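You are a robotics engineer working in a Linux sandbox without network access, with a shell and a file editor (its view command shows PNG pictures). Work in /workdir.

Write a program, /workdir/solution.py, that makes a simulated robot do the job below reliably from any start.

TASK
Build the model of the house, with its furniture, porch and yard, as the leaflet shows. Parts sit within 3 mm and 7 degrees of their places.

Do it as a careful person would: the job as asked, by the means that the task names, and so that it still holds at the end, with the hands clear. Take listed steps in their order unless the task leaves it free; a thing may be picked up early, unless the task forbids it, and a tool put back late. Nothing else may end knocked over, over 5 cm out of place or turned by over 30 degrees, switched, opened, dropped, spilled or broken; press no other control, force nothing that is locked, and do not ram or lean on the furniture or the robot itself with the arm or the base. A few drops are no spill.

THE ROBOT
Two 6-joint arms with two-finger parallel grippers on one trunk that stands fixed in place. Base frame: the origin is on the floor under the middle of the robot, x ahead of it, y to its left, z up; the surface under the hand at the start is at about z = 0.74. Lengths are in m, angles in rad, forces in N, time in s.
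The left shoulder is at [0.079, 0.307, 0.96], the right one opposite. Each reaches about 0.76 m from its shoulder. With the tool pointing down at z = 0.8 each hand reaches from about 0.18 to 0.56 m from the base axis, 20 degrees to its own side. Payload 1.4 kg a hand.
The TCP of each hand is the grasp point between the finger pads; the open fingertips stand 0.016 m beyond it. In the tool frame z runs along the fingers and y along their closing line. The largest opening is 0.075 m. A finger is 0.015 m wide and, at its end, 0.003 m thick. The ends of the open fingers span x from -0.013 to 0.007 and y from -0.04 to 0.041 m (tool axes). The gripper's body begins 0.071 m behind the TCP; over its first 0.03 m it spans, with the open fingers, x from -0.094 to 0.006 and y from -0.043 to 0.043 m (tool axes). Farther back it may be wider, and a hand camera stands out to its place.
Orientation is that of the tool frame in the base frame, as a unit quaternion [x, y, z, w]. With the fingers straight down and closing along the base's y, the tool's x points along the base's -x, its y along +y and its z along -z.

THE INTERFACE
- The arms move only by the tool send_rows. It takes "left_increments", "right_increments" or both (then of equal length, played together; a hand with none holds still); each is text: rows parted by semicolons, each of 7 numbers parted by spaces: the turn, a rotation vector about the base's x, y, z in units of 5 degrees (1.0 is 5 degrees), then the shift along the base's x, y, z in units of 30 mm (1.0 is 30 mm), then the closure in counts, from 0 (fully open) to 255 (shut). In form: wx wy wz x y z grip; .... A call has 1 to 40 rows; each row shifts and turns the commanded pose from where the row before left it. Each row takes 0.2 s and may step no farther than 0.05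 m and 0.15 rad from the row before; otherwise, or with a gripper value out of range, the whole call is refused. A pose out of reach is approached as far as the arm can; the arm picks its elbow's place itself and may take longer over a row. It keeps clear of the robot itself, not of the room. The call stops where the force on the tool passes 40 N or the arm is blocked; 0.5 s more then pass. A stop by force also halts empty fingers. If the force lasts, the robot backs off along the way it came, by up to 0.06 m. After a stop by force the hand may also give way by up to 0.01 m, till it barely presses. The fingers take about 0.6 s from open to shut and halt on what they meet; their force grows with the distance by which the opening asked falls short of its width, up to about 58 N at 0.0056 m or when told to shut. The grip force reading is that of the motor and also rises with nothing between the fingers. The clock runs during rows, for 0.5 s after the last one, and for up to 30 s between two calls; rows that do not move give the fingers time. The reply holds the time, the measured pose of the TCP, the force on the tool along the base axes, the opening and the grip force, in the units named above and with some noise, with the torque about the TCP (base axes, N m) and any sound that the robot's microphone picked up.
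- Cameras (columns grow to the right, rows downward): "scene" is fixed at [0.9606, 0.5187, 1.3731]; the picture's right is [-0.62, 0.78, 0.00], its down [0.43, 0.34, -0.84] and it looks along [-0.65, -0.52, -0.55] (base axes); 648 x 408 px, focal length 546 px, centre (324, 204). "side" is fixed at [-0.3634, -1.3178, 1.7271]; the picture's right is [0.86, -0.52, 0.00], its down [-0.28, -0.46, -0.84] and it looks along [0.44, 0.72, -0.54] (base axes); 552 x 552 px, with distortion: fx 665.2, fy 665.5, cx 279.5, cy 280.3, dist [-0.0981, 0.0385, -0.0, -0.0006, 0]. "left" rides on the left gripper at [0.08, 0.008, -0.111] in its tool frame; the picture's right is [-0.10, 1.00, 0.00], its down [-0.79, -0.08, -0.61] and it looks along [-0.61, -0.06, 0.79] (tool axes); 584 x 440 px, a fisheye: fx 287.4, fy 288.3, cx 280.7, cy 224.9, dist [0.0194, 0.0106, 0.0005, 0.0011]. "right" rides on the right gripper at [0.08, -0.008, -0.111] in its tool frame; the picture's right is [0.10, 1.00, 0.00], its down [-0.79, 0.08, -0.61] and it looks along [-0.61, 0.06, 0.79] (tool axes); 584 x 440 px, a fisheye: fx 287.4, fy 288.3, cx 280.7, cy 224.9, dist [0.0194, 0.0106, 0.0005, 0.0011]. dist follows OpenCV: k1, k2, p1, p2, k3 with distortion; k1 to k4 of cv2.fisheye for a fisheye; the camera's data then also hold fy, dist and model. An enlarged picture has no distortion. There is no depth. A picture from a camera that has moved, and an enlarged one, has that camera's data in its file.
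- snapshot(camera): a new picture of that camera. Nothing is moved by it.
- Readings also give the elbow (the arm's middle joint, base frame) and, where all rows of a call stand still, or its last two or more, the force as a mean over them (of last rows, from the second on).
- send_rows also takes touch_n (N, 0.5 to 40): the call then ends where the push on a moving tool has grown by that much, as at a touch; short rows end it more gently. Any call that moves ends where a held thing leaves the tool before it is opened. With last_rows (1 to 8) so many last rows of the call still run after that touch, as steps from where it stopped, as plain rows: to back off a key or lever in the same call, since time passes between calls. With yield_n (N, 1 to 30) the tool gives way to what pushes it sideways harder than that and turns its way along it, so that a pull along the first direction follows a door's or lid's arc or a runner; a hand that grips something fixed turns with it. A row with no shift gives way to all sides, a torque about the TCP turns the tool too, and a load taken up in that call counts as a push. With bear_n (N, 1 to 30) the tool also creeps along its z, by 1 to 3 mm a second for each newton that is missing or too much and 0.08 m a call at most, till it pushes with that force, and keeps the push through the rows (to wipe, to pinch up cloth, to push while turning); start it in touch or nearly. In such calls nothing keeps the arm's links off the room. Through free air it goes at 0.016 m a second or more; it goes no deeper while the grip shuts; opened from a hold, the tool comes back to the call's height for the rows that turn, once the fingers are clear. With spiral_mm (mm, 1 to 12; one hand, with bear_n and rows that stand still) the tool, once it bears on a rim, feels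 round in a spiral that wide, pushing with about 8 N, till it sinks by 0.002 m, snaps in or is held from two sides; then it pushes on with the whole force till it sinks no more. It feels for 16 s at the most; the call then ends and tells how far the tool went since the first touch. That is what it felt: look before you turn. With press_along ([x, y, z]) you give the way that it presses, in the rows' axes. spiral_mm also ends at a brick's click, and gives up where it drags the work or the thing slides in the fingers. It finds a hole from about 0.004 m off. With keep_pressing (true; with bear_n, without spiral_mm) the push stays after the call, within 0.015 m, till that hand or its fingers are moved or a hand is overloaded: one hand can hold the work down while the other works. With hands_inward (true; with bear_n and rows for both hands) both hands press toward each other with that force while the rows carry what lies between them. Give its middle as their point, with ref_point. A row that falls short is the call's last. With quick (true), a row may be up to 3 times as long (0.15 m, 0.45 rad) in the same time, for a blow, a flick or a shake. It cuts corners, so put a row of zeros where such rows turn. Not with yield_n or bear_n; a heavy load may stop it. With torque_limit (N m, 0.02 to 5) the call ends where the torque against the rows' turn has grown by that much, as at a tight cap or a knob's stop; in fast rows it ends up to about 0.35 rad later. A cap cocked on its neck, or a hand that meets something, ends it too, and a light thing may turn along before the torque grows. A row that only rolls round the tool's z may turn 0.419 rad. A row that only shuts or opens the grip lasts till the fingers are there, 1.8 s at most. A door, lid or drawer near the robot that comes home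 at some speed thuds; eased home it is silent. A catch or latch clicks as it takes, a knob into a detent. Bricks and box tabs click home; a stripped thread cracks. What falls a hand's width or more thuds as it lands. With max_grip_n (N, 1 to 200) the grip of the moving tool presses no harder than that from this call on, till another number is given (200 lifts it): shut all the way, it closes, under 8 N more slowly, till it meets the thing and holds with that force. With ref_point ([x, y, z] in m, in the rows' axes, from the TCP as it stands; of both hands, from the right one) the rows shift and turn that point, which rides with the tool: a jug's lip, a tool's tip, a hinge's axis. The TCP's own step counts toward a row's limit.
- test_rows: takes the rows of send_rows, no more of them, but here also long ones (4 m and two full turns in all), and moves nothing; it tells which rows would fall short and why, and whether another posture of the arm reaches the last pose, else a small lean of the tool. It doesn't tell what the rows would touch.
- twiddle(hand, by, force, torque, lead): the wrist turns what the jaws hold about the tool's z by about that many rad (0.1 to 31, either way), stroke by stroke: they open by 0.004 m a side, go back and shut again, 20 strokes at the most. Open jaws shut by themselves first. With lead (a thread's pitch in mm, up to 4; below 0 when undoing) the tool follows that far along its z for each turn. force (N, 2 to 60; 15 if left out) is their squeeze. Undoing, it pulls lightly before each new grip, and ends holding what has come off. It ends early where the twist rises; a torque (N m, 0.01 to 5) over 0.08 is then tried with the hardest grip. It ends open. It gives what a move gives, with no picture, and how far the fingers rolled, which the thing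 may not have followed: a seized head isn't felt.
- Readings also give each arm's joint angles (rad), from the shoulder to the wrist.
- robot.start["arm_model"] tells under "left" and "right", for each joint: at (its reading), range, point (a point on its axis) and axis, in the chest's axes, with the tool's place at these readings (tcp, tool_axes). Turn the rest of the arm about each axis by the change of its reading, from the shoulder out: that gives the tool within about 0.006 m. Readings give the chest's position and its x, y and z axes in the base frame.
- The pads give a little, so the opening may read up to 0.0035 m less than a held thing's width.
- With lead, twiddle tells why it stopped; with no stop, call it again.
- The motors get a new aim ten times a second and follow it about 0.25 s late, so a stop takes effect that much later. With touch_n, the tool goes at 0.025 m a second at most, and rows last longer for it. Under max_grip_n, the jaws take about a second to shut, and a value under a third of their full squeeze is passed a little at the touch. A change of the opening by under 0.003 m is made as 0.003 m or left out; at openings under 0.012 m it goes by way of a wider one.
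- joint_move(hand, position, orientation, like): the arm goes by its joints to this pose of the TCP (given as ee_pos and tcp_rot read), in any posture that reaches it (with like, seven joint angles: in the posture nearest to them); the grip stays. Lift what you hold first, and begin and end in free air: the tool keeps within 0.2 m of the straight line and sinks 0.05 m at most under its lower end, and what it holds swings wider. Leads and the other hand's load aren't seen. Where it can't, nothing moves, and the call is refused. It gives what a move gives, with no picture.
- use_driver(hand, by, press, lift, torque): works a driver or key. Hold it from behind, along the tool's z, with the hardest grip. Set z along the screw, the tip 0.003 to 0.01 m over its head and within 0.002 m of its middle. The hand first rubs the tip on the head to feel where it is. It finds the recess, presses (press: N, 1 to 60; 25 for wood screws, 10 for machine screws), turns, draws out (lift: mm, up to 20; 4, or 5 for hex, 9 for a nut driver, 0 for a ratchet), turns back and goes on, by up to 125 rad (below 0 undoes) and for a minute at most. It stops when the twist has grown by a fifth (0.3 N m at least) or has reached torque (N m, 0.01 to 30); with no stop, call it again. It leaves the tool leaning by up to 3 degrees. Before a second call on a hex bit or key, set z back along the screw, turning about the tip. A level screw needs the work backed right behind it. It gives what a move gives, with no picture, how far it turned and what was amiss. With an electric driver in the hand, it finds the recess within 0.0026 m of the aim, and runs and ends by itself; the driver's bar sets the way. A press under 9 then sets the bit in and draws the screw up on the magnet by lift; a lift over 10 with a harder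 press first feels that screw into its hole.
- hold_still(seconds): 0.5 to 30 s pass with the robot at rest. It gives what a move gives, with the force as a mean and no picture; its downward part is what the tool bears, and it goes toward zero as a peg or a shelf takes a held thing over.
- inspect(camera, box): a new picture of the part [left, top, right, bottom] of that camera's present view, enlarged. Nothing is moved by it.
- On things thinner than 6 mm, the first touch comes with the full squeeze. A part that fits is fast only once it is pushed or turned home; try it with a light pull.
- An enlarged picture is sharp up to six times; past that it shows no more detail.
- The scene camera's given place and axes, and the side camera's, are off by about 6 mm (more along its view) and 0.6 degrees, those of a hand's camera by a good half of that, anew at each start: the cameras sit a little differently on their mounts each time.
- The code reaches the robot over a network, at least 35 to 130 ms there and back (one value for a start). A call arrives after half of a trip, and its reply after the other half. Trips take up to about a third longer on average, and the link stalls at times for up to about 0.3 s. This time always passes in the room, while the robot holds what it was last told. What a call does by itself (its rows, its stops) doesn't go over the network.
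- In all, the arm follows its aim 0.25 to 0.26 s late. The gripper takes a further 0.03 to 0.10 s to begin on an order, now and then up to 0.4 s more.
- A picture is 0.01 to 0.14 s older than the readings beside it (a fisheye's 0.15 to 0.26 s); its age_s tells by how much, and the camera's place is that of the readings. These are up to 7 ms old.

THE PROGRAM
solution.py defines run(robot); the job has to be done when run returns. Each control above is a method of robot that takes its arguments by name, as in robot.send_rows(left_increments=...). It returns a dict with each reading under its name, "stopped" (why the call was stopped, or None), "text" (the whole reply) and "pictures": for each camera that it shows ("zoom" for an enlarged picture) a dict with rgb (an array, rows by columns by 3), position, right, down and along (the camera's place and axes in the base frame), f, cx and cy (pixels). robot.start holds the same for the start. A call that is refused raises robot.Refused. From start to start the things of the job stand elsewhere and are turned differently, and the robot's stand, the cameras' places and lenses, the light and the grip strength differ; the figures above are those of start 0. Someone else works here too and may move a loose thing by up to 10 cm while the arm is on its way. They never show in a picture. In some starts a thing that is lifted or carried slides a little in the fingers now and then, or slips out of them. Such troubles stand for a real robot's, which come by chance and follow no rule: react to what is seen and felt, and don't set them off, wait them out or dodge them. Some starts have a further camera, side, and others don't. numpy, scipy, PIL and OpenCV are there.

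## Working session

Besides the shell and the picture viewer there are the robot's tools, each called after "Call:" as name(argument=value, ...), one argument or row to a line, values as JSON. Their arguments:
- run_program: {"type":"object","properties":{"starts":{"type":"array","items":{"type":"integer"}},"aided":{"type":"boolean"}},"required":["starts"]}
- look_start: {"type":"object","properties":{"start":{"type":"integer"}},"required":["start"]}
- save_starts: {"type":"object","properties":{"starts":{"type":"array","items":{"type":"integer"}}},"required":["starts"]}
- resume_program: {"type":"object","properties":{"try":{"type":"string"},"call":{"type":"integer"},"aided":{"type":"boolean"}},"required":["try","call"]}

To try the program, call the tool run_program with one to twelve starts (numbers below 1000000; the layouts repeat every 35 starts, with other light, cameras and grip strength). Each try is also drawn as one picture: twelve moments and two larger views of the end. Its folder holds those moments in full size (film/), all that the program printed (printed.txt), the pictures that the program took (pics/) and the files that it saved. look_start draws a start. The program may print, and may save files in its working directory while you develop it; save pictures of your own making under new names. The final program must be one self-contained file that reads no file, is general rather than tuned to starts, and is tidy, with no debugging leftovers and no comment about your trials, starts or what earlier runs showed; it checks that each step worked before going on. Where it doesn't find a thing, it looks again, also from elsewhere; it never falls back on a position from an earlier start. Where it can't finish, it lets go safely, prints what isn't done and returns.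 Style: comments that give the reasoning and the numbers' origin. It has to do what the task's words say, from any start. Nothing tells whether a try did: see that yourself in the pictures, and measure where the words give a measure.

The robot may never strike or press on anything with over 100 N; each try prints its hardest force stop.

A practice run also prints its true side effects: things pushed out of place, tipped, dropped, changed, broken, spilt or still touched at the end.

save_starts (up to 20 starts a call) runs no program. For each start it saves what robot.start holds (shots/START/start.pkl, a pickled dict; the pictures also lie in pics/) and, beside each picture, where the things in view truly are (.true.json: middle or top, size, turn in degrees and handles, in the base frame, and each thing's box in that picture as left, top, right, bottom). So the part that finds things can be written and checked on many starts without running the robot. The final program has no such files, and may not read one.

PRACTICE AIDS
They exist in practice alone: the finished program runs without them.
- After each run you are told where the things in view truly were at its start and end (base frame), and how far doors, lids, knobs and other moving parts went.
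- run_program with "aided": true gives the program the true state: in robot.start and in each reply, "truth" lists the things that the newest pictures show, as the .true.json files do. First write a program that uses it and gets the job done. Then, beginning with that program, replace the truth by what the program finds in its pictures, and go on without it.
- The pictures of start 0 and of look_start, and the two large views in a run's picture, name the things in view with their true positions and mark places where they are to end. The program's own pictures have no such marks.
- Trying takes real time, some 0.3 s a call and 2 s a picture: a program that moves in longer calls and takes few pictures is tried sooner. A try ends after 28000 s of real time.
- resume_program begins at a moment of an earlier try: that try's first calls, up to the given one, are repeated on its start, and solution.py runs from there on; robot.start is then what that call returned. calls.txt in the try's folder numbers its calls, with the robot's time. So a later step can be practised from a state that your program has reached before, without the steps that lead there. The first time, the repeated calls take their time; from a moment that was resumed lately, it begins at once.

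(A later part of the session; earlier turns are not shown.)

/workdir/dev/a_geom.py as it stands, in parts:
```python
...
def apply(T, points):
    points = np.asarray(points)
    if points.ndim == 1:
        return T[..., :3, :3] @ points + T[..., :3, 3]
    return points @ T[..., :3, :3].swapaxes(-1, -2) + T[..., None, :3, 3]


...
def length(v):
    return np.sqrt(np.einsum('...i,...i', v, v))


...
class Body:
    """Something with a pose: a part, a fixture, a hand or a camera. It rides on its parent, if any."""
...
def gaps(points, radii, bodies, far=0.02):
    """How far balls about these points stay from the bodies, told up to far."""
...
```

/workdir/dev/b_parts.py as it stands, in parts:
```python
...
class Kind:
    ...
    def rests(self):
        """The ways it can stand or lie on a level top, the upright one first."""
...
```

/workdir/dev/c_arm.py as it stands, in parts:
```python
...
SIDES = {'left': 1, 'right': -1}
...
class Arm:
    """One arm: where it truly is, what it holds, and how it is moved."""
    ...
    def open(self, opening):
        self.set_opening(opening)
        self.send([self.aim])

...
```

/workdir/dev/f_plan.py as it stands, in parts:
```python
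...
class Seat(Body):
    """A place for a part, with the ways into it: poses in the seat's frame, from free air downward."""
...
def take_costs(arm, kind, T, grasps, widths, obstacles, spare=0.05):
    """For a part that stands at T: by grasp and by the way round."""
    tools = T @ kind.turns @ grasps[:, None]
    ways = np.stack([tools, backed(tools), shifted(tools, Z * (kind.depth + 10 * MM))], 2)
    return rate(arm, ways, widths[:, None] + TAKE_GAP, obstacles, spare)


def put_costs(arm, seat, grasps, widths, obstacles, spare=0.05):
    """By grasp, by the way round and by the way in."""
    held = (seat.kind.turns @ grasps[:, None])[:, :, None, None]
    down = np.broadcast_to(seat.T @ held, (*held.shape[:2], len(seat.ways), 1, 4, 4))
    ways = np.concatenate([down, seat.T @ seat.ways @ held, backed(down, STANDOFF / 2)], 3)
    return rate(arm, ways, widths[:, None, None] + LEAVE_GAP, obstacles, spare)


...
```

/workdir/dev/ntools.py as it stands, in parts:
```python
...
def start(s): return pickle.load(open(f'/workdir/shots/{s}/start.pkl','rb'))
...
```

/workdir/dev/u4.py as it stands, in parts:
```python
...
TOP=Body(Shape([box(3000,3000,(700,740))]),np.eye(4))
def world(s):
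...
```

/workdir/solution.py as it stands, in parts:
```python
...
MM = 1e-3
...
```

```bash
cd /workdir; cat dev/f_plan.py; cat dev/n.py dev/ntools.py dev/u2.py dev/u3.py dev/u4.py
```

```text
# ----------------------------------------------------------------------------------------------
# Planning: which hand takes a part by which grasp, and the way there. Costs are in units of
# "about as risky as a tool that leans by 45 degrees"; what can't be done costs inf.
# ----------------------------------------------------------------------------------------------

TAKE_GAP, LEAVE_GAP = 14 * MM, 8 * MM  # how much wider than a part the fingers are before and after
STANDOFF = 40 * MM                     # a hand looks at a part from here, and leaves it to here
REGRASP = 5                            # the cost of changing the grasp on the way


class Part(Body):
    def __init__(self, kind, T, parent=None):
        super().__init__(kind.shape, T, parent)
        self.kind = kind


class Seat(Body):
    """A place for a part, with the ways into it: poses in the seat's frame, from free air downward."""

    def __init__(self, kind, local, parent, depth=None, hemmed_in=False):
        super().__init__(kind.shape, local, parent)
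        self.kind, self.depth, self.part = kind, kind.depth if depth is None else depth, None
        self.ways = at(z=[[self.depth / MM + 16]])
        if hemmed_in:
            # A short wall has only 1 mm to spare between the long ones, and no chamfer. Askew by 24
            # degrees it has 4 mm, so it goes in like that, inside the house, and is squared there.
            self.ways = at(0, (22, 22, 0), (80, 44, 28), np.outer((1, -1), (24, 24, 0)))


def backed(tool, distance=STANDOFF):
    return tool @ pose(p=-Z * distance)


def rate(arm, tools, openings, obstacles, spare):
    """The cost of each row of tool poses; its first pose is the one at the work."""
    shape = tools.shape[:-3]
    tools, openings = tools.reshape(-1, *tools.shape[-3:]), np.broadcast_to(openings, shape).ravel().clip(None, WIDEST)
    cost, ease, room = np.full(len(tools), np.inf), np.ones(len(tools)), np.ones(len(tools))
    ok = np.flatnonzero((slack(joints_for(arm.side, tools[:, 0])) > -0.35) & (tools[:, 0, 2, 2] < 0.3))
    for k in range(tools.shape[1]):
        if len(ok):
            q = arm.joints(tools[ok, k], 2)
            ease[ok] = np.minimum(ease[ok], slack(q))
            q, ok = q[ease[ok] > spare], ok[ease[ok] > spare]
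        if len(ok):
            room[ok] = np.minimum(room[ok], arm.clearance(q, openings[ok], obstacles))
            ok = ok[room[ok] > (spare - 0.05) * 0.03]
    cost[ok] = ((angle(tools[ok, 0, :3, 2], -Z) / (45 * DEG)) ** 2 + 2 * (1 - np.minimum(ease[ok] / 0.3, 1)) ** 2
                + 2 * (1 - np.minimum(room[ok] / (5 * MM), 1)) ** 2)
    return cost.reshape(shape)


def take_costs(arm, kind, T, grasps, widths, obstacles, spare=0.05):
    """For a part that stands at T: by grasp and by the way round."""
    tools = T @ kind.turns @ grasps[:, None]
    ways = np.stack([tools, backed(tools), shifted(tools, Z * (kind.depth + 10 * MM))], 2)
    return rate(arm, ways, widths[:, None] + TAKE_GAP, obstacles, spare)


def put_costs(arm, seat, grasps, widths, obstacles, spare=0.05):
    """By grasp, by the way round and by the way in."""
    held = (seat.kind.turns @ grasps[:, None])[:, :, None, None]
    down = np.broadcast_to(seat.T @ held, (*held.shape[:2], len(seat.ways), 1, 4, 4))
    ways = np.concatenate([down, seat.T @ seat.ways @ held, backed(down, STANDOFF / 2)], 3)
    return rate(arm, ways, widths[:, None, None] + LEAVE_GAP, obstacles, spare)


def route(arm, goal, obstacles, margin):
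    """Joint angles to go through to goal, keeping margin from all things, except near the two ends."""
    ends = np.array([arm.q, goal])
    load = apply(arm.load.local, arm.load.shape.skin(8 * MM)) if arm.load else None
    opening = arm.opening if arm.load else max(arm.opening, WIDEST * (1 - arm.grip / 255))
    room = arm.clearance(ends, opening, obstacles, load)

    def free(q, slope):
        need = (room - MM + slope * length((q[:, None] - ends) * LEVERS)).min(1).clip(None, margin)
        return arm.clearance(q, opening, obstacles, load) >= need

    tools = arm.tool(ends)
    exits = [way for d in (0.03, 0.06, 0.1) for way in (shifted(tools, Z * d), backed(tools, d))]
    for slope, count in ((0.25, 0), (0.25, 150), (0.1, 400), (0, 400)):
        between = ends[0] + RANDOM.uniform(-0.2, 1.2, (count, 1)).clip(0, 1) * (ends[1] - ends[0])
        between += RANDOM.normal(size=(count, 6)) * RANDOM.uniform(0, 0.35, (count, 1))
        nodes = arm.joints(np.concatenate([*exits, shifted(arm.tool(between), RANDOM.uniform(0, 0.18, (count, 1)) * Z)]), 1)
        nodes = nodes[slack(nodes) > 0]
        nodes = np.vstack([ends, nodes[free(nodes, slope)][:70]]) if len(nodes) else ends
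        span = length((nodes[:, None] - nodes) * LEVERS)
        cost, sound = span + 0.04, set()
        # Legs are checked only as the shortest way comes to need them.
        for _ in range(150):
            distance, before = dijkstra(cost, indices=0, return_predecessors=True)
            if np.isinf(distance[1]):
                break
            path = [1]
            while path[0]:
                path.insert(0, before[path[0]])
            for a, b in itertools.pairwise(path):
                if (a, b) not in sound and not free(np.linspace(nodes[a], nodes[b], int(span[a, b] / 0.01) + 3), slope).all():
                    cost[a, b] = cost[b, a] = np.inf
                    break
                sound.add((a, b))
            else:
                return nodes[path[1:]]
    raise Trouble(f'the {arm.name} arm has no free way')


def viewpoints(arm, target, distances, obstacles, margin):
    """The joint angles from which the hand's camera has target just beyond its open fingers."""
    azimuth, pitch, roll, distance = (v.ravel() for v in np.meshgrid(
        np.arange(0, 360, 20) * DEG, np.arange(10, 81, 14) * DEG, np.array([0, -35, 35, -70, 70]) * DEG, distances))
    sight = about(2, azimuth) @ about(1, -pitch) @ about(2, roll)
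    R = sight @ about(1, 17 * DEG) @ DOWN  # the fingertips are 32 degrees off the tool's axis; this is half way
    q = arm.joints(pose(R, target + sight[:, :, 2] * distance[:, None] - R @ inv(arm.hand.local)[:3, 3]), 2)
    q = q[slack(q) > 0.1]
    return q[arm.clearance(q, WIDEST, obstacles) > margin] if len(q) else q


def meetings(giver, taker, given, taken, widths, part, obstacles):
    """The giver's joint angles at which both hands can have the part by these grasps, or None."""
    places = np.array(list(itertools.product((0.27, 0.33, 0.39), (-0.12, -0.04, 0.04, 0.12), (0.88, 0.93, 0.98, 1.03))))
    poses = pose(Rotation.random(6000, RANDOM).as_matrix(), RANDOM.choice(places, 6000)) @ pose(p=-part.shape.middle)
    poses = poses[(slack(joints_for(giver.side, poses @ given)) > 0.1) & (slack(joints_for(taker.side, poses @ taken)) > 0.1)]
    if not len(poses):
        return None
    cost = poses[:, 2, 3] * 10  # the lower, the shorter a fall
    for arm, grasp, width in zip((giver, taker), (given, taken), widths):
        cost = cost + rate(arm, np.stack([poses @ grasp, backed(poses @ grasp)], 1), width + TAKE_GAP, obstacles, 0.15)
    for k in np.argsort(cost)[:min(12, np.isfinite(cost).sum())]:
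        q = giver.joints(poses[k] @ given)
        taking = taker.joints(np.array([poses[k] @ taken, backed(poses[k] @ taken)]))
        if (gaps(apply(poses[k], part.shape.skin(8 * MM)), 0, obstacles).min() > 15 * MM
                and taker.clearance(taking, widths[1] + TAKE_GAP, giver.bodies(q, widths[0] + LEAVE_GAP)).min() > 2 * MM):
            return q
    return None


def next_move(arms, part, seat, spots, obstacles, shunned=()):
    """The first move of the cheapest way to get a part into its seat.

    ('take', arm, grasp, width), ('put', arm, seat, turn, way) or ('pass', giver, q, taker, grasp, width).
    If no one grasp will do, the part is set down at one of the spots, or changes hands, or both.
    shunned are grasps that didn't hold.
    """
    kind, holder = part.kind, next((arm for arm in arms if arm.load is part), None)
    grasps, widths, costs = kind.grasps
    for grasp in shunned:
        costs = costs + 1.5 * np.exp(-length(difference(kind.turns @ grasps[:, None], grasp) / six(20, 6)).min(1) ** 2)
    if holder:
        own = inv(part.local)[None], np.array([holder.opening + MM])
        starts = {holder: (np.zeros(1), *own)}
    else:
        taking = {arm: take_costs(arm, kind, part.T, grasps, widths, obstacles) + costs[:, None] for arm in arms}
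        starts = {arm: (cost.min(1), grasps, widths) for arm, cost in taking.items()}
    spare = 0 if holder else 0.05
    options = []

    def offer(cost, arm, i, move):
        if np.isfinite(cost):
            grasp = None if holder else kind.turns[taking[arm][i].argmin()] @ grasps[i]
            options.append((cost, move if holder else ('take', arm, grasp, widths[i])))

    def offer_puts(place, then):
        for arm, (cost, held, held_widths) in starts.items():
            some = np.flatnonzero(np.isfinite(cost))
            if len(some):
                total = put_costs(arm, place, held[some], held_widths[some], obstacles, spare) + cost[some, None, None] + then
                i, k, way = np.unravel_index(total.argmin(), total.shape)
                offer(total.min(), arm, some[i], ('put', arm, place, kind.turns[k], place.ways[way]))

    def best():
        return min(options, key=lambda option: option[0], default=(np.inf, None))

    offer_puts(seat, 0)
    if best()[0] > REGRASP + 3:
        finish = {arm: put_costs(arm, seat, grasps, widths, obstacles).min((1, 2)) + costs for arm in arms}
        useful = []
        for spot in spots():
            then = min((take_costs(arm, kind, spot.T, grasps[ok], widths[ok], obstacles).min(1) + cost[ok]).min(initial=np.inf)
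                       for arm, cost in finish.items() for ok in [np.isfinite(cost)])
            if np.isfinite(then) and (holder or length(spot.middle - part.middle) > 5 * MM):
                useful.append((spot, then + REGRASP))
                offer_puts(*useful[-1])
            if len(options) > 8:
                break
        if best()[0] > 2 * REGRASP + 5:
            for giver, (cost, held, held_widths) in starts.items():
                taker = next(arm for arm in arms if arm is not giver)
                onward = np.min([finish[taker]] + [put_costs(taker, spot, grasps, widths, obstacles).min((1, 2)) + then + costs
                                                   for spot, then in useful[:4]], 0)
                for total, i, grasp, width in passes(kind, cost, held, held_widths, onward)[:25]:
                    q = meetings(giver, taker, held[i], grasp, (held_widths[i], width), part, obstacles)
                    if q is not None:
                        offer(total + REGRASP, giver, i, ('pass', giver, q, taker, grasp, width))
                        break
    if not options:
        raise Trouble(f'no grasp brings the {kind.name} to its place')
    return best()[1]


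def passes(kind, cost, held, held_widths, onward):
    """Pairs of grasps that leave room for both hands, cheapest first: cost, giver's number, grasp, width."""
    grasps, widths, _ = kind.grasps
    turns = kind.turns[::max(1, len(kind.turns) // 4)]
    takers = np.flatnonzero(np.isfinite(onward))
    takers = takers[np.argsort(onward[takers] + RANDOM.random(len(takers)))[:70]]
    pairs = []
    for i in np.argsort(cost + RANDOM.random(len(cost)))[:min(20, np.isfinite(cost).sum())] if len(takers) else ():
        giver = [Body(hand_shape(round((held_widths[i] + LEAVE_GAP) / MM)), held[i])]
        tools = turns[:, None] @ grasps[takers]
        room = gaps(apply(tools, hand_points(np.minimum(widths[takers] + TAKE_GAP, WIDEST))), HAND_RADII, giver).min(2)
        pairs += [(cost[i] + onward[takers[j]] + 2 * (1 - min(room[k, j] / (10 * MM), 1)), i, tools[k, j], widths[takers[j]])
                  for k, j in zip(*np.nonzero(room > 3 * MM))]
    return sorted(pairs, key=lambda pair: pair[0])
import os
for f in ['a_geom','b_parts','c_arm','d_fit','e_find','f_plan','g_eyes','h_build','ntools']:
    if os.path.exists('/workdir/dev/'+f+'.py'): exec(compile(open('/workdir/dev/'+f+'.py').read(),f+'.py','exec'))
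import pickle,json,glob,sys,time
np.set_printoptions(precision=3,suppress=True,linewidth=170)
def draw(view,bodies,others=None,scale=2,crop=None,col=(255,0,255),sp=3,gain=1):
    im=cv2.resize(view.rgb,None,fx=scale,fy=scale,interpolation=cv2.INTER_CUBIC if scale>=1 else cv2.INTER_AREA)
    if gain!=1: im=(255*(im/255.)**(1/gain)).astype(np.uint8)
    for b in bodies:
        P,_=view.edges_of(b,bodies if others is None else others,sp)
        if len(P):
            for u in (view.project(apply(b.T,P))+.5)*scale-.5: cv2.circle(im,tuple(np.round(u*16).astype(int)),11,col,-1,cv2.LINE_AA,4)
    if crop is not None: im=im[max(0,int(crop[1]*scale)):int(crop[3]*scale),max(0,int(crop[0]*scale)):int(crop[2]*scale)]
    return im
def show(ims,cols=3,name='a'):
    h=max(i.shape[0] for i in ims); w=max(i.shape[1] for i in ims); rows=-(-len(ims)//cols)
    o=np.zeros((h*rows,w*min(cols,len(ims)),3),np.uint8)
    for k,i in enumerate(ims): o[k//cols*h:k//cols*h+i.shape[0],k%cols*w:k%cols*w+i.shape[1]]=i
    cv2.imwrite(f'/workdir/v/{name}.png',o[...,::-1])
def label(im,t):
    im=np.ascontiguousarray(im); cv2.putText(im,str(t),(3,14),0,.45,(0,0,0),3); cv2.putText(im,str(t),(3,14),0,.45,(255,255,0),1); return im
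def d6(d): return (d/six(1,1)).round(2)
def p6(T): return '(%.1f %.1f %.1f yaw %.1f lean %.1f)'%(*(T[:3,3]/MM),np.degrees(np.arctan2(T[1,0],T[0,0])),np.degrees(angle(T[:3,2],Z)))
def truth(s):
    D={}
    for f in glob.glob(f'/workdir/shots/{s%35}/pics/*.true.json'):
        for t in json.load(open(f))['things']: D[(t['name'],tuple(t['centre']))]=t
    return list(D.values())
def start(s): return pickle.load(open(f'/workdir/shots/{s}/start.pkl','rb'))
def ortho(view,T,ur,vr,S=6,grid=10,gain=1.0):
    u=np.arange(ur[0],ur[1],1/S); v=np.arange(vr[1],vr[0],-1/S); U,V=np.meshgrid(u,v)
    px=view.project(apply(T,np.stack([U,V,0*U],-1)*MM)).astype(np.float32)
    im=cv2.remap(view.rgb,px,None,cv2.INTER_CUBIC); im=(255*(im/255.)**(1/gain)).astype(np.uint8); o=im.copy()
    for a in range(-600,600,grid):
        if ur[0]<=a<ur[1]: x=int(round((a-ur[0])*S)); cv2.line(o,(x,0),(x,o.shape[0]),(0,255,255),1); cv2.putText(im,str(a),(x+2,12),0,.4,(255,255,0),1); cv2.putText(o,str(a),(x+2,12),0,.4,(255,255,0),1)
        if vr[0]<a<=vr[1]: y=int(round((vr[1]-a)*S)); cv2.line(o,(0,y),(o.shape[1],y),(0,255,255),1); cv2.putText(im,str(a),(2,y-2),0,.4,(255,255,0),1); cv2.putText(o,str(a),(2,y-2),0,.4,(255,255,0),1)
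    return cv2.addWeighted(im,.7,o,.3,0)
def frame(u,v,o=(0,0,0)): return pose(np.c_[u,v,np.cross(u,v)],np.array(o)*MM)
KINDS=list(dict.fromkeys(s[0] for s in STEPS))
def use(f): exec(compile(open('/workdir/dev/'+f).read().rsplit("\nif __name__",1)[0],f,'exec'),globals())
if 'MM' not in globals(): exec(open('n.py').read())
NAMES={'lawn base':BASE,'doorway':DOOR_WALL,'long brick':LONG_BRICK,'short brick':SHORT_BRICK,'long blue':LONG_BLUE,'short blue':SHORT_BLUE,'dining':TABLE,'sofa':SOFA,'bed':BED,'column':COLUMN,'porch roof':PORCH,'tree':TREE}
def true_tray(s):
    d=[t for t in truth(s) if 'doorway' in t['name']][0]
    return at(*(np.array(d['centre'][:2])*1000),761,d['yaw']+180)@inv(at(-85,250,12,90))
def true_bodies(s):
    out=[]; tr=true_tray(s)
    for t in truth(s):
        k=[v for n,v in NAMES.items() if n in t['name']][0]
        T=at(0,0,0,t['yaw']); T[:3,3]=np.array(t['centre'])-T[:3,:3]@k.shape.middle
        b=Body(k.shape,T); b.kind=k; b.tilt=t['tilt']; out.append(b)
    for k,T in ((TRAY,np.eye(4)),(FLOOR,at(-95,-250,7.5,-90)),(ROOF,at(90,-255,7.5,-90)),(SIGN,SLOTS[8][1])):
        b=Body(k.shape,tr@T); b.kind=k; b.tilt=0; out.append(b)
    return out
if __name__=='__main__':
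  import collections
  C=collections.defaultdict(list); ims=[]
  for s in range(35):
    B=true_bodies(s); st=start(s)
    for c in ('scene','side'):
        p=st['pictures'][c]; cam=Body(None,camera_pose(p)); v=View(c,p,cam)
        L=[b for b in B if b.kind in (TRAY,BASE,ROOF,FLOOR)]
        m,cv=fit([v],L,B,{cam:(cam.T,spread(.6,8))},25*MM)
        cols=collections.defaultdict(list)
        for b in B:
            if b.tilt: continue
            eye=apply(inv(b.T),v.eye); tg=b.shape.low+RANDOM.random((600,3))*(b.shape.high-b.shape.low); r=unit(tg-eye); t=b.shape.cast(eye,r); P=(eye+r*t[:,None])[np.isfinite(t)]
            ok=v.shows(apply(b.T,P),[o for o in B if o is not b]); P=P[ok]
            if len(P):
                for n,col in zip(b.shape.colours(P),v.sample(v.project(apply(b.T,P))[:,None])[:,0]): cols[(b.kind.name if n in('grey','white') else '',n)].append(col)
        w=np.median(cols[('mat','grey')],0); C[(c,'MAT')].append(w)
        for k,a in cols.items():
            if k[1] and len(a)>20: C[(c,*k)].append(np.median(a,0)/w*100)
        if s in (3,8) : ims.append(draw(v,B,scale=1.2,sp=4))
  for k in sorted(C,key=lambda k:k[1:]):
    a=np.array(C[k]); l=np.log(a+5); f=np.c_[l[:,0]-l[:,1],l[:,2]-l[:,1],l.mean(1)]
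    print(k,len(a),np.median(a,0).round(),f.std(0).round(2))
  show(ims,2)
exec(open('n.py').read()); use('u2.py')
TOP=Body(Shape([box(3000,3000,(700,740))]),np.eye(4))
for s in map(int,sys.argv[1:]) if len(sys.argv)>1 else range(35):
    B=true_bodies(s); st=start(s)
    class R: start=st
    arms=[Arm(R,n) for n in SIDES]; blk=[b for a in arms for b in a.bodies()]+TRUNK
    p=st['pictures']['scene']; v=View('scene',p,Body(None,camera_pose(p)),blk); out=[]
    S=Search([v],[TOP])
    for k in (BASE,TRAY):
        t=time.time()
        seeds=S.seeds(k,k.rests[:1],grid(k.shape,(.2,-.3),(.6,.2))); 
        if k is BASE: seeds=shifted(seeds,Z*.009)
        step=grid_step(k.shape); sc=six((.3,.3,.6*step/k.shape.radius/DEG),(.6*step/MM,.6*step/MM,1))
        P=S.breed(k.shape,seeds,sc,.6*step); score,T=S.polish(k.shape,P,np.diag(sc**2),.4*step)
        Tt=[b for b in B if b.kind is k][0].T
        out.append('%s %d %.2f %s %.1fs'%(k.name,len(seeds),score,d6(difference(T,Tt))[2:].round(),time.time()-t))
    print(s,*out)
if 'MM' not in globals(): exec(open('n.py').read())
use('u2.py')
TOP=Body(Shape([box(3000,3000,(700,740))]),np.eye(4))
def world(s):
    B=true_bodies(s); tray=Part(TRAY,true_tray(s)); parts=[]
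    for b in B:
        if b.kind is BASE: base=Part(BASE,b.T)
        elif b.kind is not TRAY:
            T=b.T
            if b.tilt>60:
                R=b.T[:3,:3]@(about(1,86*DEG) if b.kind is TABLE else about(0,-90*DEG)); c=b.middle; T=pose(R,c-R@b.shape.middle); T=shifted(T,Z*(.74-apply(T,b.shape.corners)[:,2].min()))
            elif b.tilt>1: T=shifted(T,Z*.002)
            parts.append(Part(b.kind,T))
    parts+=[Part(TREE,tray.T@SLOTS[12][1]),Part(POT,tray.T@SLOTS[11][1])]
    return tray,base,parts
def spots_for(kind,tray,base,others,part):
    out=[]
    for kinds,T in SLOTS:
        if kind in kinds or (kinds[0] is DOOR_WALL and kind in (SHORT_BRICK,SHORT_BLUE)):
            for dx in ((0,) if kind in kinds else (-24,24)):
                s=Seat(kind,T@at(dx),tray)
                if all(length(p.T[:3,3]-(tray.T@T)[:3,3])>.02 for p in others if isinstance(p,Part)): out.append(s)
    if kind.stands:
        n=600; ghosts=[Body(k.shape,T,base) for k,on,T in STEPS if on is BASE and k is not FLOOR]; skin=kind.shape.skin(8*MM); flat=[]
        for sup,half in ((base,(130,100)),(tray,(180,450))):
            L=at(RANDOM.uniform(-1,1,n)*half[0],RANDOM.uniform(-1,1,n)*half[1],0,RANDOM.uniform(0,360,n))@kind.rests[0]
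            P=apply(L,skin); ok=(np.abs(P[...,:2])<np.array(half)*MM).all((1,2)); L=L[ok]; P=apply(sup.T,P[ok])
            ok=(gaps(P+Z*.003,0,others).min(1)>2.9*MM)&(gaps(P,0,ghosts+[o for o in others if o not in (sup,TOP) and o is not tray]).min(1)>6*MM)
            flat+=[Seat(kind,T,sup,0) for T in L[ok][:25]]
        out+=[flat[i] for i in RANDOM.permutation(len(flat))]
    return out
def simulate(s,verbose=False):
    class R: start=start(s)
    arms=[Arm(R,n) for n in SIDES]; tray,base,parts=world(s); on={BASE:base}; leaf=Body(LEAFLET,tray.T); done=[]; line=[]
    for kind,sup,T in STEPS:
        seat=Seat(kind,T,on[sup],hemmed_in=kind in(SHORT_BRICK,SHORT_BLUE)); part=min((p for p in parts if p.kind is kind and p not in done),key=lambda p:length(p.middle-seat.middle))
        obs=[TOP,tray,base,leaf]+[p for p in parts if p is not part]; txt=''; t=time.time()
        for _ in range(8):
            try: m=next_move(arms,part,seat,lambda:spots_for(kind,tray,base,obs,part),obs)
            except Trouble as e: txt+='FAIL'; 
            if 'FAIL' in txt:
                for a in arms: a.load=None
                break
            a=m[1]
            if m[0]=='take':
                a.load=part; a.opening=m[3]-MM; tool=part.T@m[2]; part.parent=a.hand; part.local=inv(m[2]); txt+=a.name[0].upper()+'%.0f'%(angle(tool[:3,2],-Z)/DEG)
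            elif m[0]=='put':
                a.load=None; tool=m[2].T@m[3]@inv(part.local); part.parent=None; part.local=m[2].T@m[3]; txt+='>%.0f'%(angle(tool[:3,2],-Z)/DEG)
                if m[2] is seat: break
                txt+='*'
            else:
                a.load=None; b=m[3]; b.load=part; b.opening=m[5]-MM; part.parent=b.hand; part.local=inv(m[4]); txt+='=PASS'+b.name[0]
        part.parent=None; part.local=seat.T; done.append(part); on[kind]=part
        if verbose or '*' in txt or 'FAIL' in txt or 'PASS' in txt: line.append('%s:%s(%.1fs)'%(kind.name.replace(' ','')[:8],txt,time.time()-t))
    print(s,*line,flush=True)
if __name__=='__main__':
    for s in map(int,sys.argv[2:]) if len(sys.argv)>2 else range(35): simulate(s,int(sys.argv[1]))
```

View /workdir/start0/pics/000_scene.png

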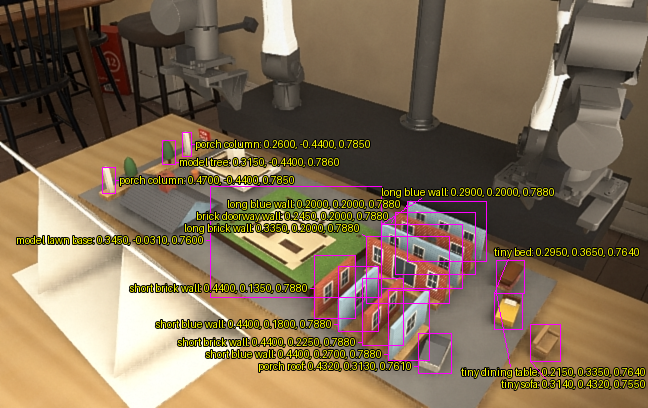

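```bash
cd /workdir; cat dev/x_exp.py; cat dev/u5.py; cat dev/t14.py dev/t7.py; cat dev/e6.py; ls runs; ls runs/011 runs/009 | head -30
```

```text
import pickle
class X:
    """experiment helper with calibration against the base"""
    def __init__(s,robot,base):
        s.r=robot; s.base=base; s.log=[]; s.g={h:0 for h in SIDES}; s.cal={}; s.cmd={}; s.read={}
        for h in SIDES:
            T=pose(Rotation.from_quat(robot.start[h+'_tcp_rot']).as_matrix(),robot.start[h+'_ee_pos'])
            s.cmd[h]=T; s.cal[h]=Calibration(SIDES[h],inv(T)@camera_pose(robot.start['pictures'][h]))
        s.note(robot.start)
    def note(s,r,h=None,tag=''):
        s.last={k:v for k,v in r.items() if k!='pictures'}
        for k in SIDES:
            s.read[k]=pose(Rotation.from_quat(r[k+'_tcp_rot']).as_matrix(),r[k+'_ee_pos']); s.cal[k].follow(joints_for(SIDES[k],s.read[k]))
        if h:
            d=difference(s.read[h],s.cmd[h]); s.log.append(dict(kind='move',h=h,cmd=s.cmd[h].copy(),tag=tag,r=s.last))
            if tag: print(tag,h,'t',r['t'],'err',(d[3:]/MM).round(1),(d[:3]/DEG).round(1),'F',r[h+'_ft_force'],'op',r[h+'_opening'],r[h+'_grip_force'],r['stopped'],[l for l in r['text'].split('\n') if 'reach' in l or 'sound' in l or 'hear' in l])
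            if r['stopped'] or np.linalg.norm(d[3:])>8*MM or np.linalg.norm(d[:3])>3*DEG: s.cmd[h]=s.read[h].copy(); print('resync',h)
    def tool(s,h,q=None): c=s.cal[h]; return c.camera(c.q if q is None else q)@inv(getattr(c,'true_mount',c.mount))
    def reading(s,h,T):
        R=T.copy()
        for _ in range(4): R=R@inv(s.tool(h,joints_for(SIDES[h],R)))@T
        return R
    def go(s,h,T,g=None,line=False,tag='',step=0.035,**k):
        if g is not None: s.g[h]=g
        sd=SIDES[h]; R=s.reading(h,T); q0,q1=joints_for(sd,s.cmd[h]),joints_for(sd,R)
        if slack(q1)<-0.03: print('UNREACHABLE',tag,q1); return None
        d=difference(R,s.cmd[h]); n=int(max(1,np.ceil(np.linalg.norm(d[3:])/step),np.ceil(np.abs(q1-q0).sum()/0.13)))
        P=[nudged(s.cmd[h],d*(i+1)/n) if line else link_frames(sd,q0+(q1-q0)*(i+1)/n)[-1] for i in range(n)]
        while P:
            rows=[]
            for Q in P[:38]:
                d=difference(Q,s.cmd[h]); s.cmd[h]=Q; rows.append(' '.join('%.5f'%v for v in [*(d[:3]/DEG/5),*(d[3:]/.03)])+' %d'%s.g[h])
            P=P[38:]
            if not P and not k: rows+=['0 0 0 0 0 0 %d'%s.g[h]]*3
            r=s.r.send_rows(**{h+'_increments':';'.join(rows)},**k); s.note(r,h,tag)
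        return r
    def pic(s,c,at=None,size=None,tag='',learn=True):
        cam=Body(None,np.eye(4))
        if c in SIDES: T,C,_=s.cal[c].predict(); cam.T=T
        else: cam.T=camera_pose(s.r.start['pictures'][c])
        box=None
        if at is not None:
            v=View(s.r.start['pictures'][c],cam); u=v.project(np.array(at)); w=max(size/np.linalg.norm(np.array(at)-cam.T[:3,3])*v.f[0],v.size[0]/6.5)
            lo=np.clip(u-w/2,0,v.size-w); box=[int(a) for a in (*lo,*(lo+w))]
        r=s.r.snapshot(camera=c) if box is None else s.r.inspect(camera=c,box=box)
        p=list(r['pictures'].values())[0]; sup=None
        if box is None and learn and c in SIDES:
            v=View(p,cam); sd=np.sqrt(np.diag(C))[:3].max()/DEG
            m,cv=fit([(v,s.base)],[],[Prior(cam,T,C)],(30,20,10,5,3) if sd>0.5 else (10,5,3)); sup=(m[0].count,round(m[0].support(),2))
            print('  pic',c,tag,sup,(difference(cam.T,T)/np.r_[[DEG]*3,[MM]*3]).round(2))
            if m[0].count>80 and m[0].support()>.55: s.cal[c].learn(cam.T,cv[cam])
        s.log.append(dict(kind='pic',cam=c,box=box,p=p,tag=tag,r=s.last,truth=r.get('truth'),T={h:s.cal[h].predict()[:2] for h in SIDES},mount={h:getattr(s.cal[h],'true_mount',s.cal[h].mount) for h in SIDES})); return p
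    def look(s,h,P,dist,az,el,tag='',roll=0):
        R=rot('z',az)@rot('y',-(90-el-18))@DOWN
        d=rot('z',az)@np.array([np.cos(el*DEG),0,-np.sin(el*DEG)]); R=turn(d*roll*DEG)@R
        return s.go(h,pose(R,np.array(P)-d*dist-R@s.cal[h].mount[:3,3]),tag=tag)
    def calibrate(s):
        c=s.base.T[:3,3]
        for h,specs in (('right',[(0.28,20,70),(0.25,80,60),(0.25,-10,70),(0.25,40,40),(0.3,60,45)]),('left',[(0.28,-45,60),(0.25,-85,60),(0.25,-10,55),(0.25,-50,40),(0.34,-70,40)])):
            for sp in specs:
                if s.look(h,c,*sp): s.pic(h,tag='cal')
            s.go(h,down((0.28,0.33*SIDES[h],0.96),0,10))
    def fingers(s,h):
        s.cal[h].true_mount=pickle.load(open('/workdir/dev/mount1.pkl','rb'))[h]
    def save(s): pickle.dump(s.log,open('log.pkl','wb'))
def down(p,yaw=0,pitch=0,roll=0): return pose(rot('z',yaw)@rot('y',-pitch)@rot('x',roll)@DOWN,p)
exec(open('n.py').read()); use('u4.py')
s=1
class R: start=start(s)
arms=[Arm(R,n) for n in SIDES]; tray,base,parts=world(s); on={BASE:base}; leaf=Body(LEAFLET,tray.T); done=[]
for kind,sup,T in STEPS:
    seat=Seat(kind,T,on[sup]); part=min((p for p in parts if p.kind is kind and p not in done),key=lambda p:length(p.middle-seat.middle))
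    obs=[TOP,tray,base,leaf]+[p for p in parts if p is not part]
    if kind in (BED,TABLE,SOFA):
        g,w,c=kind.grasps
        for a in arms:
            tk=take_costs(a,kind,part.T,g,w,obs).min(1); pt=put_costs(a,seat,g,w,obs).min((1,2)); p0=put_costs(a,seat,g,w,[]).min((1,2))
            f=lambda v:[(int(i//72),int(i//36%2),int((i%36+18)%36-18),round(float(v[i]),1)) for i in np.flatnonzero(np.isfinite(v)) if i<144]
            print(kind.name,a.name,'take',f(tk),'\n  put',f(pt),'\n  free',len(f(p0)))
        print('spots',[p6(x.T) for x in spots_for(kind,tray,base,obs,part)][:8])
    part.local=seat.T; done.append(part); on[kind]=part
exec(open('h.py').read())
E=pics(9); M=pickle.load(open('mount1.pkl','rb'))
def held(name,h,T,ks=('own','0','1','2','3')):
    b=Body(None,T); items=[]; pri=[Prior(b,T,spread(3,3))]
    for k in ks:
        e=[e for e in E if e['tag']==name+'_'+k]
        if not e: continue
        e=e[0]; tool=e['T'][h][0]@inv(M[h]); cam=Body(None,inv(tool)@e['T'][e['cam']][0])
        if k!='own': pri.append(Prior(cam,cam.T,spread(.15,1.0)))
        items.append((View(e['p'],cam),b,0))
    return b,items,pri,[Body(Shape(finger_solids(e['r'][h+'_opening']/MM)),np.eye(4))]
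def peg(x,y,d,c=1,top=0,at=(0,0)): return Solid(rectangle(x,y,top,at)+rectangle(x,y,-d+c,at)+rectangle(x-2*c,y-2*c,-d,at))
def lathe(rings,n=24): return Solid(sum((circle(d,z,n=n) for d,z in rings),[]))
def run(name,h,T,build,P,fixed=(),pre=(30,20,12),psd=2,ks=('own','0','1','2','3')):
    b,items,pri,oth=held(name,h,T,ks); print(name)
    import io,contextlib
    with contextlib.redirect_stdout(io.StringIO()): pfit(build,P,[],items,pri,oth,reaches=pre)
    pfit(build,P,[k for k in P if k not in fixed],items,pri,oth,reaches=(12,8,6,4,3),psd=psd); print(d6(difference(b.T,T)))
    return [cv2.resize(draw(v,[b],[b]+oth,scale=1),None,fx=.6,fy=.6,interpolation=cv2.INTER_AREA) for v,_,_ in items]
def at(z,yaw=0): return pose(DOWN@rot('z',yaw),(0,0,z*MM))
if __name__=='__main__':
  ims=[]
  # origin: seat plane
  def sofa(p,k): return Shape([peg(p['px'],p['py'],p['pd'],p['c']),box(p['L'],p['W'],(0,p['h1'])),box(p['Lb'],(p['W']/2-p['tb'],p['W']/2),(p['h1'],p['H']))]+[box(sorted((s*p['L']/2,s*(p['L']/2-p['ta']))),(-p['W']/2,p['W']/2-p['tb']),(p['h1'],p['h2'])) for s in(-1,1)])
  ims+=run('sofa','left',at(20.5),sofa,dict(px=44,py=18,pd=7.5,c=1,L=50,W=24,h1=11,Lb=50,tb=6,H=22,ta=5,h2=17))
  def bed(p,k): return Shape([peg(p['px'],p['py'],p['pd'],p['c']),box(p['W'],p['L'],(0,p['h1'])),box(p['Wb'],(p['y0'],p['y1']),(p['z0'],p['H'])),box(p['wp'],(p['p0'],p['p1']),(p['h1'],p['hp']))])
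  ims+=run('bed','left',at(20,90),bed,dict(px=24,py=42,pd=7.5,c=1,L=46,W=28,h1=11,Wb=28,y0=22.5,y1=26,z0=0,H=22,wp=16,p0=10,p1=19,hp=15))
  def porch(p,k): return Shape([box(p['L'],p['W'],(0,p['h'])),Solid(rectangle(p['L'],p['W'],p['h'])+[(0,s*p['W']/2,p['H']) for s in (-1,1)])],sum((outline(rectangle(p['r'],p['r'],0,(s*p['x'],p['y'])),-UP) for s in (-1,1)),[]))
  ims+=run('porch','left',at(23),porch,dict(L=58,W=30,h=13,H=25,r=12.5,x=19,y=0))
  def win(x,z,w,h): return sum((outline([(x+a*w/2,s*3,z+b*h/2) for a,b in ((-1,-1),(1,-1),(1,1),(-1,1))],(0,s,0)) for s in (-1,1)),[])
  def wall(p,k): return Shape([peg(p['px'],p['py'],p['pd'],p['c']),box(p['L'],6,(0,p['H']))],sum((win(x*p['x'],p['z'],p['w'],p['h']) for x in XS),[]))
  XS=(-1,1); ims+=run('sbrick','left',at(57),wall,dict(px=60,py=6,pd=8,c=1,L=96,H=62,x=22,z=31,w=23,h=33))
  show(ims,5)
exec(open('h.py').read())
HS=[-16,-14.5,-4,7,16,25,42,52,60]
P=dict(xf=7,i0=0,i1=3.8,shut=-1.4,xf0=5.5)
for i,(xb,tf) in enumerate([(-2,2.2),(-4.5,3),(-15,5),(-25,6.5),(-32,9),(-41,12.6),(-57,20),(-88,23.5),(-92,24)]): P.update({f'xb{i}':xb,f'tf{i}':tf})
def build(p,op):
    S=[]
    if op==0: op=p['shut']
    for s in (-1,1):
        def sec(i):
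            h=HS[i]; t0=p['i0']+(p['i1']-p['i0'])*(h+16)/80; xf=p['xf0'] if i==0 else p['xf']
            return [(x,s*(op/2+t),-h) for x in (xf,p[f'xb{i}']) for t in (t0,p[f'tf{i}'])]
        S+=[Solid(sec(i)+sec(i+1)) for i in range(len(HS)-1)]
    return Shape(S)
E=pics(8); E9=pics(9); items=[];pri=[];hands={}
ref={h:Body(None,E[-1]['mount'][h].copy()) for h in SIDES}   # camera in the tool frame
for h in SIDES: pri.append(Prior(ref[h],ref[h].T,spread(.35,4)))
ref['left'].T[:3,3]+=np.array((-1,-2.8,1))*MM; ref['right'].T[:3,3]+=np.array((-2.5,.5,2.5))*MM
for e in E+E9:
    if e['tag']=='ownz':
        h=e['cam']; op=round(e['r'][h+'_opening']/MM,1); items.append((View(e['p'],ref[h]),Body(None,np.eye(4)),op))
    if e['tag'] in ('gripz','table_0','table_1','table_2','table_3'):
        tool=e['T']['left'][0]@inv(ref['left'].T); cam=Body(None,inv(tool)@e['T']['right'][0]); op=round(e['r']['left_opening']/MM,1)
        pri.append(Prior(cam,inv(e['T']['left'][0])@e['T']['right'][0],spread(.2,1.0),ref['left'])); items.append((View(e['p'],cam),Body(None,np.eye(4)),op))
free=[k for k in P if k not in ('xf','i0') and not k.endswith('8')]
pfit(build,P,[],items,pri,reaches=(20,12,8),select=lambda p:p[:,2]>-0.045)
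pfit(build,P,free,items,pri,reaches=(8,6,4,3,3),select=lambda p:p[:,2]>-0.055,psd=1)
print([k for _,_,k in items])
for h in SIDES: print(h,d6(difference(ref[h].T,E[-1]['mount'][h])))
pickle.dump({h:ref[h].T for h in SIDES},open('mount1.pkl','wb'))
show([draw(v,[b],scale=1)[60:400,100:484] for v,b,k in [items[i] for i in (0,1,3,4,5,6,12,14,-4,-3)]],5)
def run(robot):
    x=X(robot,None)
    def cfg(name,Rl,Rr,P=(0.33,0,0.95)):
        for h,R in (('left',Rl),('right',Rr)):
            T=pose(R,np.array(P)-0.07*R[:,2]); q=joints_for(SIDES[h],T); q2=joints_for(SIDES[h],pose(R,P))
            if min(slack(q),slack(q2))<0: print(name,'unreach',h,q.round(2),q2.round(2)); return
        rows={}
        for h,R in (('left',Rl),('right',Rr)):
            Ts=[pose(R,np.array(P)-d*R[:,2]) for d in np.arange(0.07,-0.031,-0.005)]
            q0,q1=joints_for(SIDES[h],x.cmd[h]),joints_for(SIDES[h],Ts[0])
            Ts=[link_frames(SIDES[h],q0+(q1-q0)*(i+1)/10)[-1] for i in range(9)]+Ts
            c=x.cmd[h]; o=[]
            for T in Ts: d=difference(T,c); c=T; o.append(' '.join('%.5f'%v for v in [*(d[:3]/DEG/5),*(d[3:]/.03)])+' 150')
            rows[h+'_increments']=';'.join(o)
        r=robot.test_rows(**rows); print(name,r['text'][:420]); return rows
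    for a in (30,45,60,75):
        cfg('tilt %d cam down'%a,rot('x',-a)@rot('z',-90)@DOWN,rot('x',a)@rot('z',90)@DOWN)
        cfg('tilt %d cam up'%a,rot('x',-a)@rot('z',90)@DOWN,rot('x',a)@rot('z',-90)@DOWN)
        cfg('tilt %d side'%a,rot('x',-a)@DOWN,rot('x',a)@DOWN)
        rows=cfg('tilt %d crossed'%a,rot('x',-a)@DOWN,rot('x',a)@rot('z',90)@DOWN)
003_start9
004_start0
005_start0
006_start1
007_start1
008_start1
009_start1
010_start1
011_start1ls: cannot access 'runs/011': No such file or directory
ls: cannot access 'runs/009': No such file or directory
```

```bash
cd /workdir/dev; time python3 u4.py 1 1 3
```

```text
1 sofa:L0>0(0.1s) table:L0>0*R0>0(1.3s) doorwayw:L0>0(0.1s) longbric:L20>20(0.1s) shortbri:L20>20(0.1s) shortbri:L10>10(0.0s) column:R0>0(0.0s) column:R0>0(0.0s) porchroo:L0>0(0.0s) sign:R10>10(0.0s) tree:R0>0(0.1s) tree:R0>0(0.1s) upperflo:R10>10(0.0s) bed:FAIL(0.4s) longblue:L10>10(0.1s) longblue:R20>20(0.1s) shortblu:L30>30(0.1s) shortblu:L20>20(0.0s) roof:R20>20(0.0s) chimneyp:R20>20(0.1s)
3 sofa:L10>10*R0>0(0.8s) table:L10>10*R10>10(1.1s) doorwayw:L0>0(0.1s) longbric:L20>20(0.1s) shortbri:L20>20(0.1s) shortbri:L10>10(0.0s) column:R0>0(0.1s) column:R0>0(0.1s) porchroo:L0>0(0.0s) sign:R10>10(0.0s) tree:R0>0(0.1s) tree:R0>0(0.1s) upperflo:R10>10(0.1s) bed:FAIL(0.5s) longblue:L10>10(0.1s) longblue:R20>20(0.1s) shortblu:L30>30(0.1s) shortblu:L20>20(0.1s) roof:R20>20(0.0s) chimneyp:R20>20(0.1s)
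real	0m7.657s
user	0m8.650s
sys	0m0.525s
```

```bash
cd /workdir/dev; python3 u5.py | cut -c1-900
```

```text
sofa left take [(0, 0, -5, 2.9), (0, 0, -4, 1.5), (0, 0, -3, 0.5), (0, 0, -2, 0.3), (1, 1, 0, 0.0), (1, 1, 1, 0.0), (1, 1, 2, 0.2), (1, 1, -1, 0.7)] 
  put [(0, 0, 0, 0.8), (0, 0, -1, 1.5), (1, 1, 0, 0.6), (1, 1, -2, 1.8), (1, 1, -1, 1.2)] 
  free 16
sofa right take [] 
  put [(0, 1, 0, 0.8), (0, 1, 1, 1.3), (0, 1, -1, 1.5), (1, 1, 0, 0.6), (1, 1, 1, 1.3), (1, 1, -2, 1.8), (1, 1, -1, 1.2)] 
  free 17
spots ['(479.3 54.1 756.5 yaw -68.5 lean 0.0)', '(440.6 -486.6 756.5 yaw -0.5 lean 0.0)', '(273.8 2.1 778.5 yaw -104.6 lean 0.0)', '(179.4 321.8 756.5 yaw -56.5 lean 0.0)', '(418.3 62.5 778.5 yaw 172.9 lean 0.0)', '(298.5 -136.0 778.5 yaw -87.5 lean 0.0)', '(315.9 334.2 756.5 yaw -10.2 lean 0.0)', '(180.8 352.5 756.5 yaw -80.6 lean 0.0)']
table left take [(0, 0, 0, 0.0), (0, 0, 1, 1.6), (0, 1, 0, 0.0), (0, 1, 1, 1.6), (1, 0, 0, 0.1), (1, 0, 1, 0.0), (1, 0, 2, 0.2), (1, 0, 3, 0.4), (1, 0, 4, 1.2), (1, 1, 0, 0.1), (1, 1, 1, 0.0), (1, 1, 2, 0.2), (1, 1, 3, 0.4), (1, 1, 4, 1.2)] 
  put [(0, 0, -5, 1.2), (0, 0, -4, 0.8), (0, 0, -3, 0.4), (0, 0, -2, 0.2), (0, 0, -1, 0.0), (0, 1, -5, 1.2), (0, 1, -4, 0.8), (0, 1, -3, 0.4), (0, 1, -2, 0.2), (0, 1, -1, 0.0), (1, 0, -5, 1.2), (1, 0, -4, 0.8), (1, 0, -3, 0.4), (1, 0, -2, 0.2), (1, 0, -1, 0.0), (1, 1, -5, 1.2), (1, 1, -4, 0.8), (1, 1, -3, 0.4), (1, 1, -2, 0.2), (1, 1, -1, 0.0)] 
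  free 28
table right take [] 
  put [(0, 0, 0, 0.0), (0, 0, 1, 0.0), (0, 0, -5, 1.2), (0, 0, -4, 0.8), (0, 0, -3, 0.4), (0, 0, -2, 0.2), (0, 0, -1, 0.0), (0, 1, 0, 0.0), (0, 1, 1, 0.0), (0, 1, -5, 1.2), (0, 1, -4, 0.8), (0, 1, -3, 0.4), (0, 1, -2, 0.2), (0, 1, -1, 0.0), (1, 0, 0, 0.0), (1, 0, 1, 0.0), (1, 0, 2, 0.5), (1, 0, -5, 1.8), (1, 0, -4, 0.8), (1, 0, -3, 0.4), (1, 0, -2, 0.2), (1, 0, -1, 0.0), (1, 1, 0, 0.0), (1, 1, 1, 0.0), (1, 1, 2, 0.5), (1, 1, -5, 1.8), (1, 1, -4, 0.8), (1, 1, -3, 0.4), (1, 1, -2, 0.2), (1, 1, -1, 0.0)] 
  free 46
spots ['(321.0 -302.5 756.5 yaw 175.9 lean 0.0)', '(392.3 59.7 778.5 yaw 93.0 lean 0.0)', '(180.6 70.3 756.5 yaw 70.5 lean 0.0)', '(362.9 110.9 756.5 yaw -77.0 lean 0.0)', '(479.6 89.1 756.5 yaw 172.8 lean 0.0)', '(343.1 51.7 778.5 yaw 98.7 lean 0.0)', '(361.3 -159.1 778.5 yaw -95.2 lean 0.0)', '(257.6 347.4 756.5 yaw 155.0 lean 0.0)']
bed left take [(0, 0, 0, 1.5), (0, 0, -4, 1.3), (0, 0, -3, 0.4), (0, 0, -2, 0.2), (0, 0, -1, 0.0), (0, 1, 0, 0.0), (0, 1, 1, 0.0), (0, 1, 2, 0.2), (0, 1, 3, 0.4), (0, 1, 4, 0.8), (0, 1, -3, 2.4), (0, 1, -2, 0.5), (0, 1, -1, 0.0), (1, 0, 0, 0.0), (1, 0, 1, 0.0), (1, 0, -4, 0.9), (1, 0, -3, 0.4), (1, 0, -2, 0.2), (1, 0, -1, 0.0)] 
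  put [] 
  free 14
bed right take [] 
  put [(1, 0, 2, 2.9), (1, 0, 3, 2.7), (1, 0, 4, 2.7), (1, 1, 0, 0.8), (1, 1, 1, 1.4), (1, 1, -1, 1.5)] 
  free 25
spots ['(228.5 -242.5 756.5 yaw -12.6 lean 0.0)', '(189.7 72.0 756.5 yaw 1.8 lean 0.0)', '(221.5 -355.3 756.5 yaw 103.7 lean 0.0)', '(321.2 -154.1 778.5 yaw 73.3 lean 0.0)', '(351.2 55.4 778.5 yaw -65.1 lean 0.0)', '(476.8 323.0 756.5 yaw 155.1 lean 0.0)', '(207.8 311.8 756.5 yaw -25.2 lean 0.0)', '(461.9 352.6 756.5 yaw -68.9 lean 0.0)']
```

```bash
cd /workdir/dev; cat > u6.py <<'E'
exec(open('n.py').read()); use('u4.py')
s=int(sys.argv[1])
class R: start=start(s)
arms=[Arm(R,n) for n in SIDES]; tray,base,parts=world(s); on={BASE:base}; leaf=Body(LEAFLET,tray.T); done=[]
for kind,sup,T in STEPS:
    seat=Seat(kind,T,on[sup]); part=min((p for p in parts if p.kind is kind and p not in done),key=lambda p:length(p.middle-seat.middle))
    obs=[TOP,tray,base,leaf]+[p for p in parts if p is not part]
    if kind is BED:
        g,w,c=kind.grasps; L,Rr=arms
        tk=take_costs(L,kind,part.T,g,w,obs).min(1); a=np.isfinite(tk)
        fin=put_costs(Rr,seat,g,w,obs).min((1,2)); b=np.isfinite(fin); print('left direct',put_costs(L,seat,g,w,obs).min())
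        skin=kind.shape.skin(8*MM); n=0; t=time.time()
        for sup,half,z in ((base,(130,100),0),(tray,(180,250),0),(on[FLOOR],(78,58),11)):
            N=3000; Ls=at(RANDOM.uniform(-1,1,N)*half[0],RANDOM.uniform(-1,1,N)*half[1],z,RANDOM.uniform(0,360,N))@kind.rests[0]
            P=apply(Ls,skin); ok=(np.abs(P[...,:2])<np.array(half)*MM).all((1,2)); Ls=Ls[ok]; P=apply(sup.T,P[ok])
            ok=(gaps(P+Z*.003,0,obs).min(1)>2.9*MM); res=[]
            for l in Ls[ok][:400]:
                sp=Seat(kind,l,sup,0); c2=(take_costs(Rr,kind,sp.T,g[b],w[b],obs).min(1)+fin[b]).min()
                if np.isfinite(c2):
                    c1=(put_costs(L,sp,g[a],w[a],obs).min((1,2))+tk[a]).min()
                    if np.isfinite(c1): res.append((round(c1+c2,1),p6(sp.T)))
            print(sup.kind.name,ok.sum(),len(res),*sorted(res)[:5],time.time()-t,sep='\n  ')
    part.local=seat.T; done.append(part); on[kind]=part
E
python3 u6.py 1; python3 u6.py 10
```

```text
left direct inf
lawn base
  92
  0
  0.3875110149383545
mat
  473
  29
  (np.float64(1.5), '(276.4 103.0 756.5 yaw -84.8 lean 0.0)')
  (np.float64(2.0), '(232.9 -255.3 756.5 yaw -89.9 lean 0.0)')
  (np.float64(2.1), '(246.8 -227.3 756.5 yaw -88.7 lean 0.0)')
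  (np.float64(2.3), '(298.4 -259.4 756.5 yaw -56.0 lean 0.0)')
  (np.float64(2.4), '(281.9 -247.8 756.5 yaw -71.3 lean 0.0)')
  3.6136474609375
upper floor
  476
  161
  (np.float64(1.0), '(343.6 -0.4 851.5 yaw -27.2 lean 0.0)')
  (np.float64(1.0), '(345.8 -7.5 851.5 yaw -43.9 lean 0.0)')
  (np.float64(1.0), '(346.2 -20.8 851.5 yaw -68.5 lean 0.0)')
  (np.float64(1.0), '(348.9 -7.5 851.5 yaw -52.6 lean 0.0)')
  (np.float64(1.0), '(349.7 -25.0 851.5 yaw -65.6 lean 0.0)')
  8.845406532287598
left direct inf
lawn base
  92
  0
  0.5330748558044434
mat
  473
  106
  (np.float64(1.5), '(274.3 -204.2 756.5 yaw 172.5 lean 0.0)')
  (np.float64(1.5), '(274.8 -88.0 756.5 yaw -89.3 lean 0.0)')
  (np.float64(1.5), '(277.8 63.7 756.5 yaw -117.8 lean 0.0)')
  (np.float64(1.5), '(278.2 -89.5 756.5 yaw -115.9 lean 0.0)')
  (np.float64(1.5), '(283.5 -177.4 756.5 yaw -64.9 lean 0.0)')
  5.8382344245910645
upper floor
  476
  68
  (np.float64(2.0), '(445.8 -57.5 851.5 yaw -43.9 lean 0.0)')
  (np.float64(2.1), '(443.0 -40.0 851.5 yaw -93.6 lean 0.0)')
  (np.float64(2.1), '(447.1 -48.4 851.5 yaw -115.3 lean 0.0)')
  (np.float64(2.1), '(457.3 -48.4 851.5 yaw -73.5 lean 0.0)')
  (np.float64(2.2), '(448.9 -57.5 851.5 yaw -52.6 lean 0.0)')
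  9.36635446548462
```

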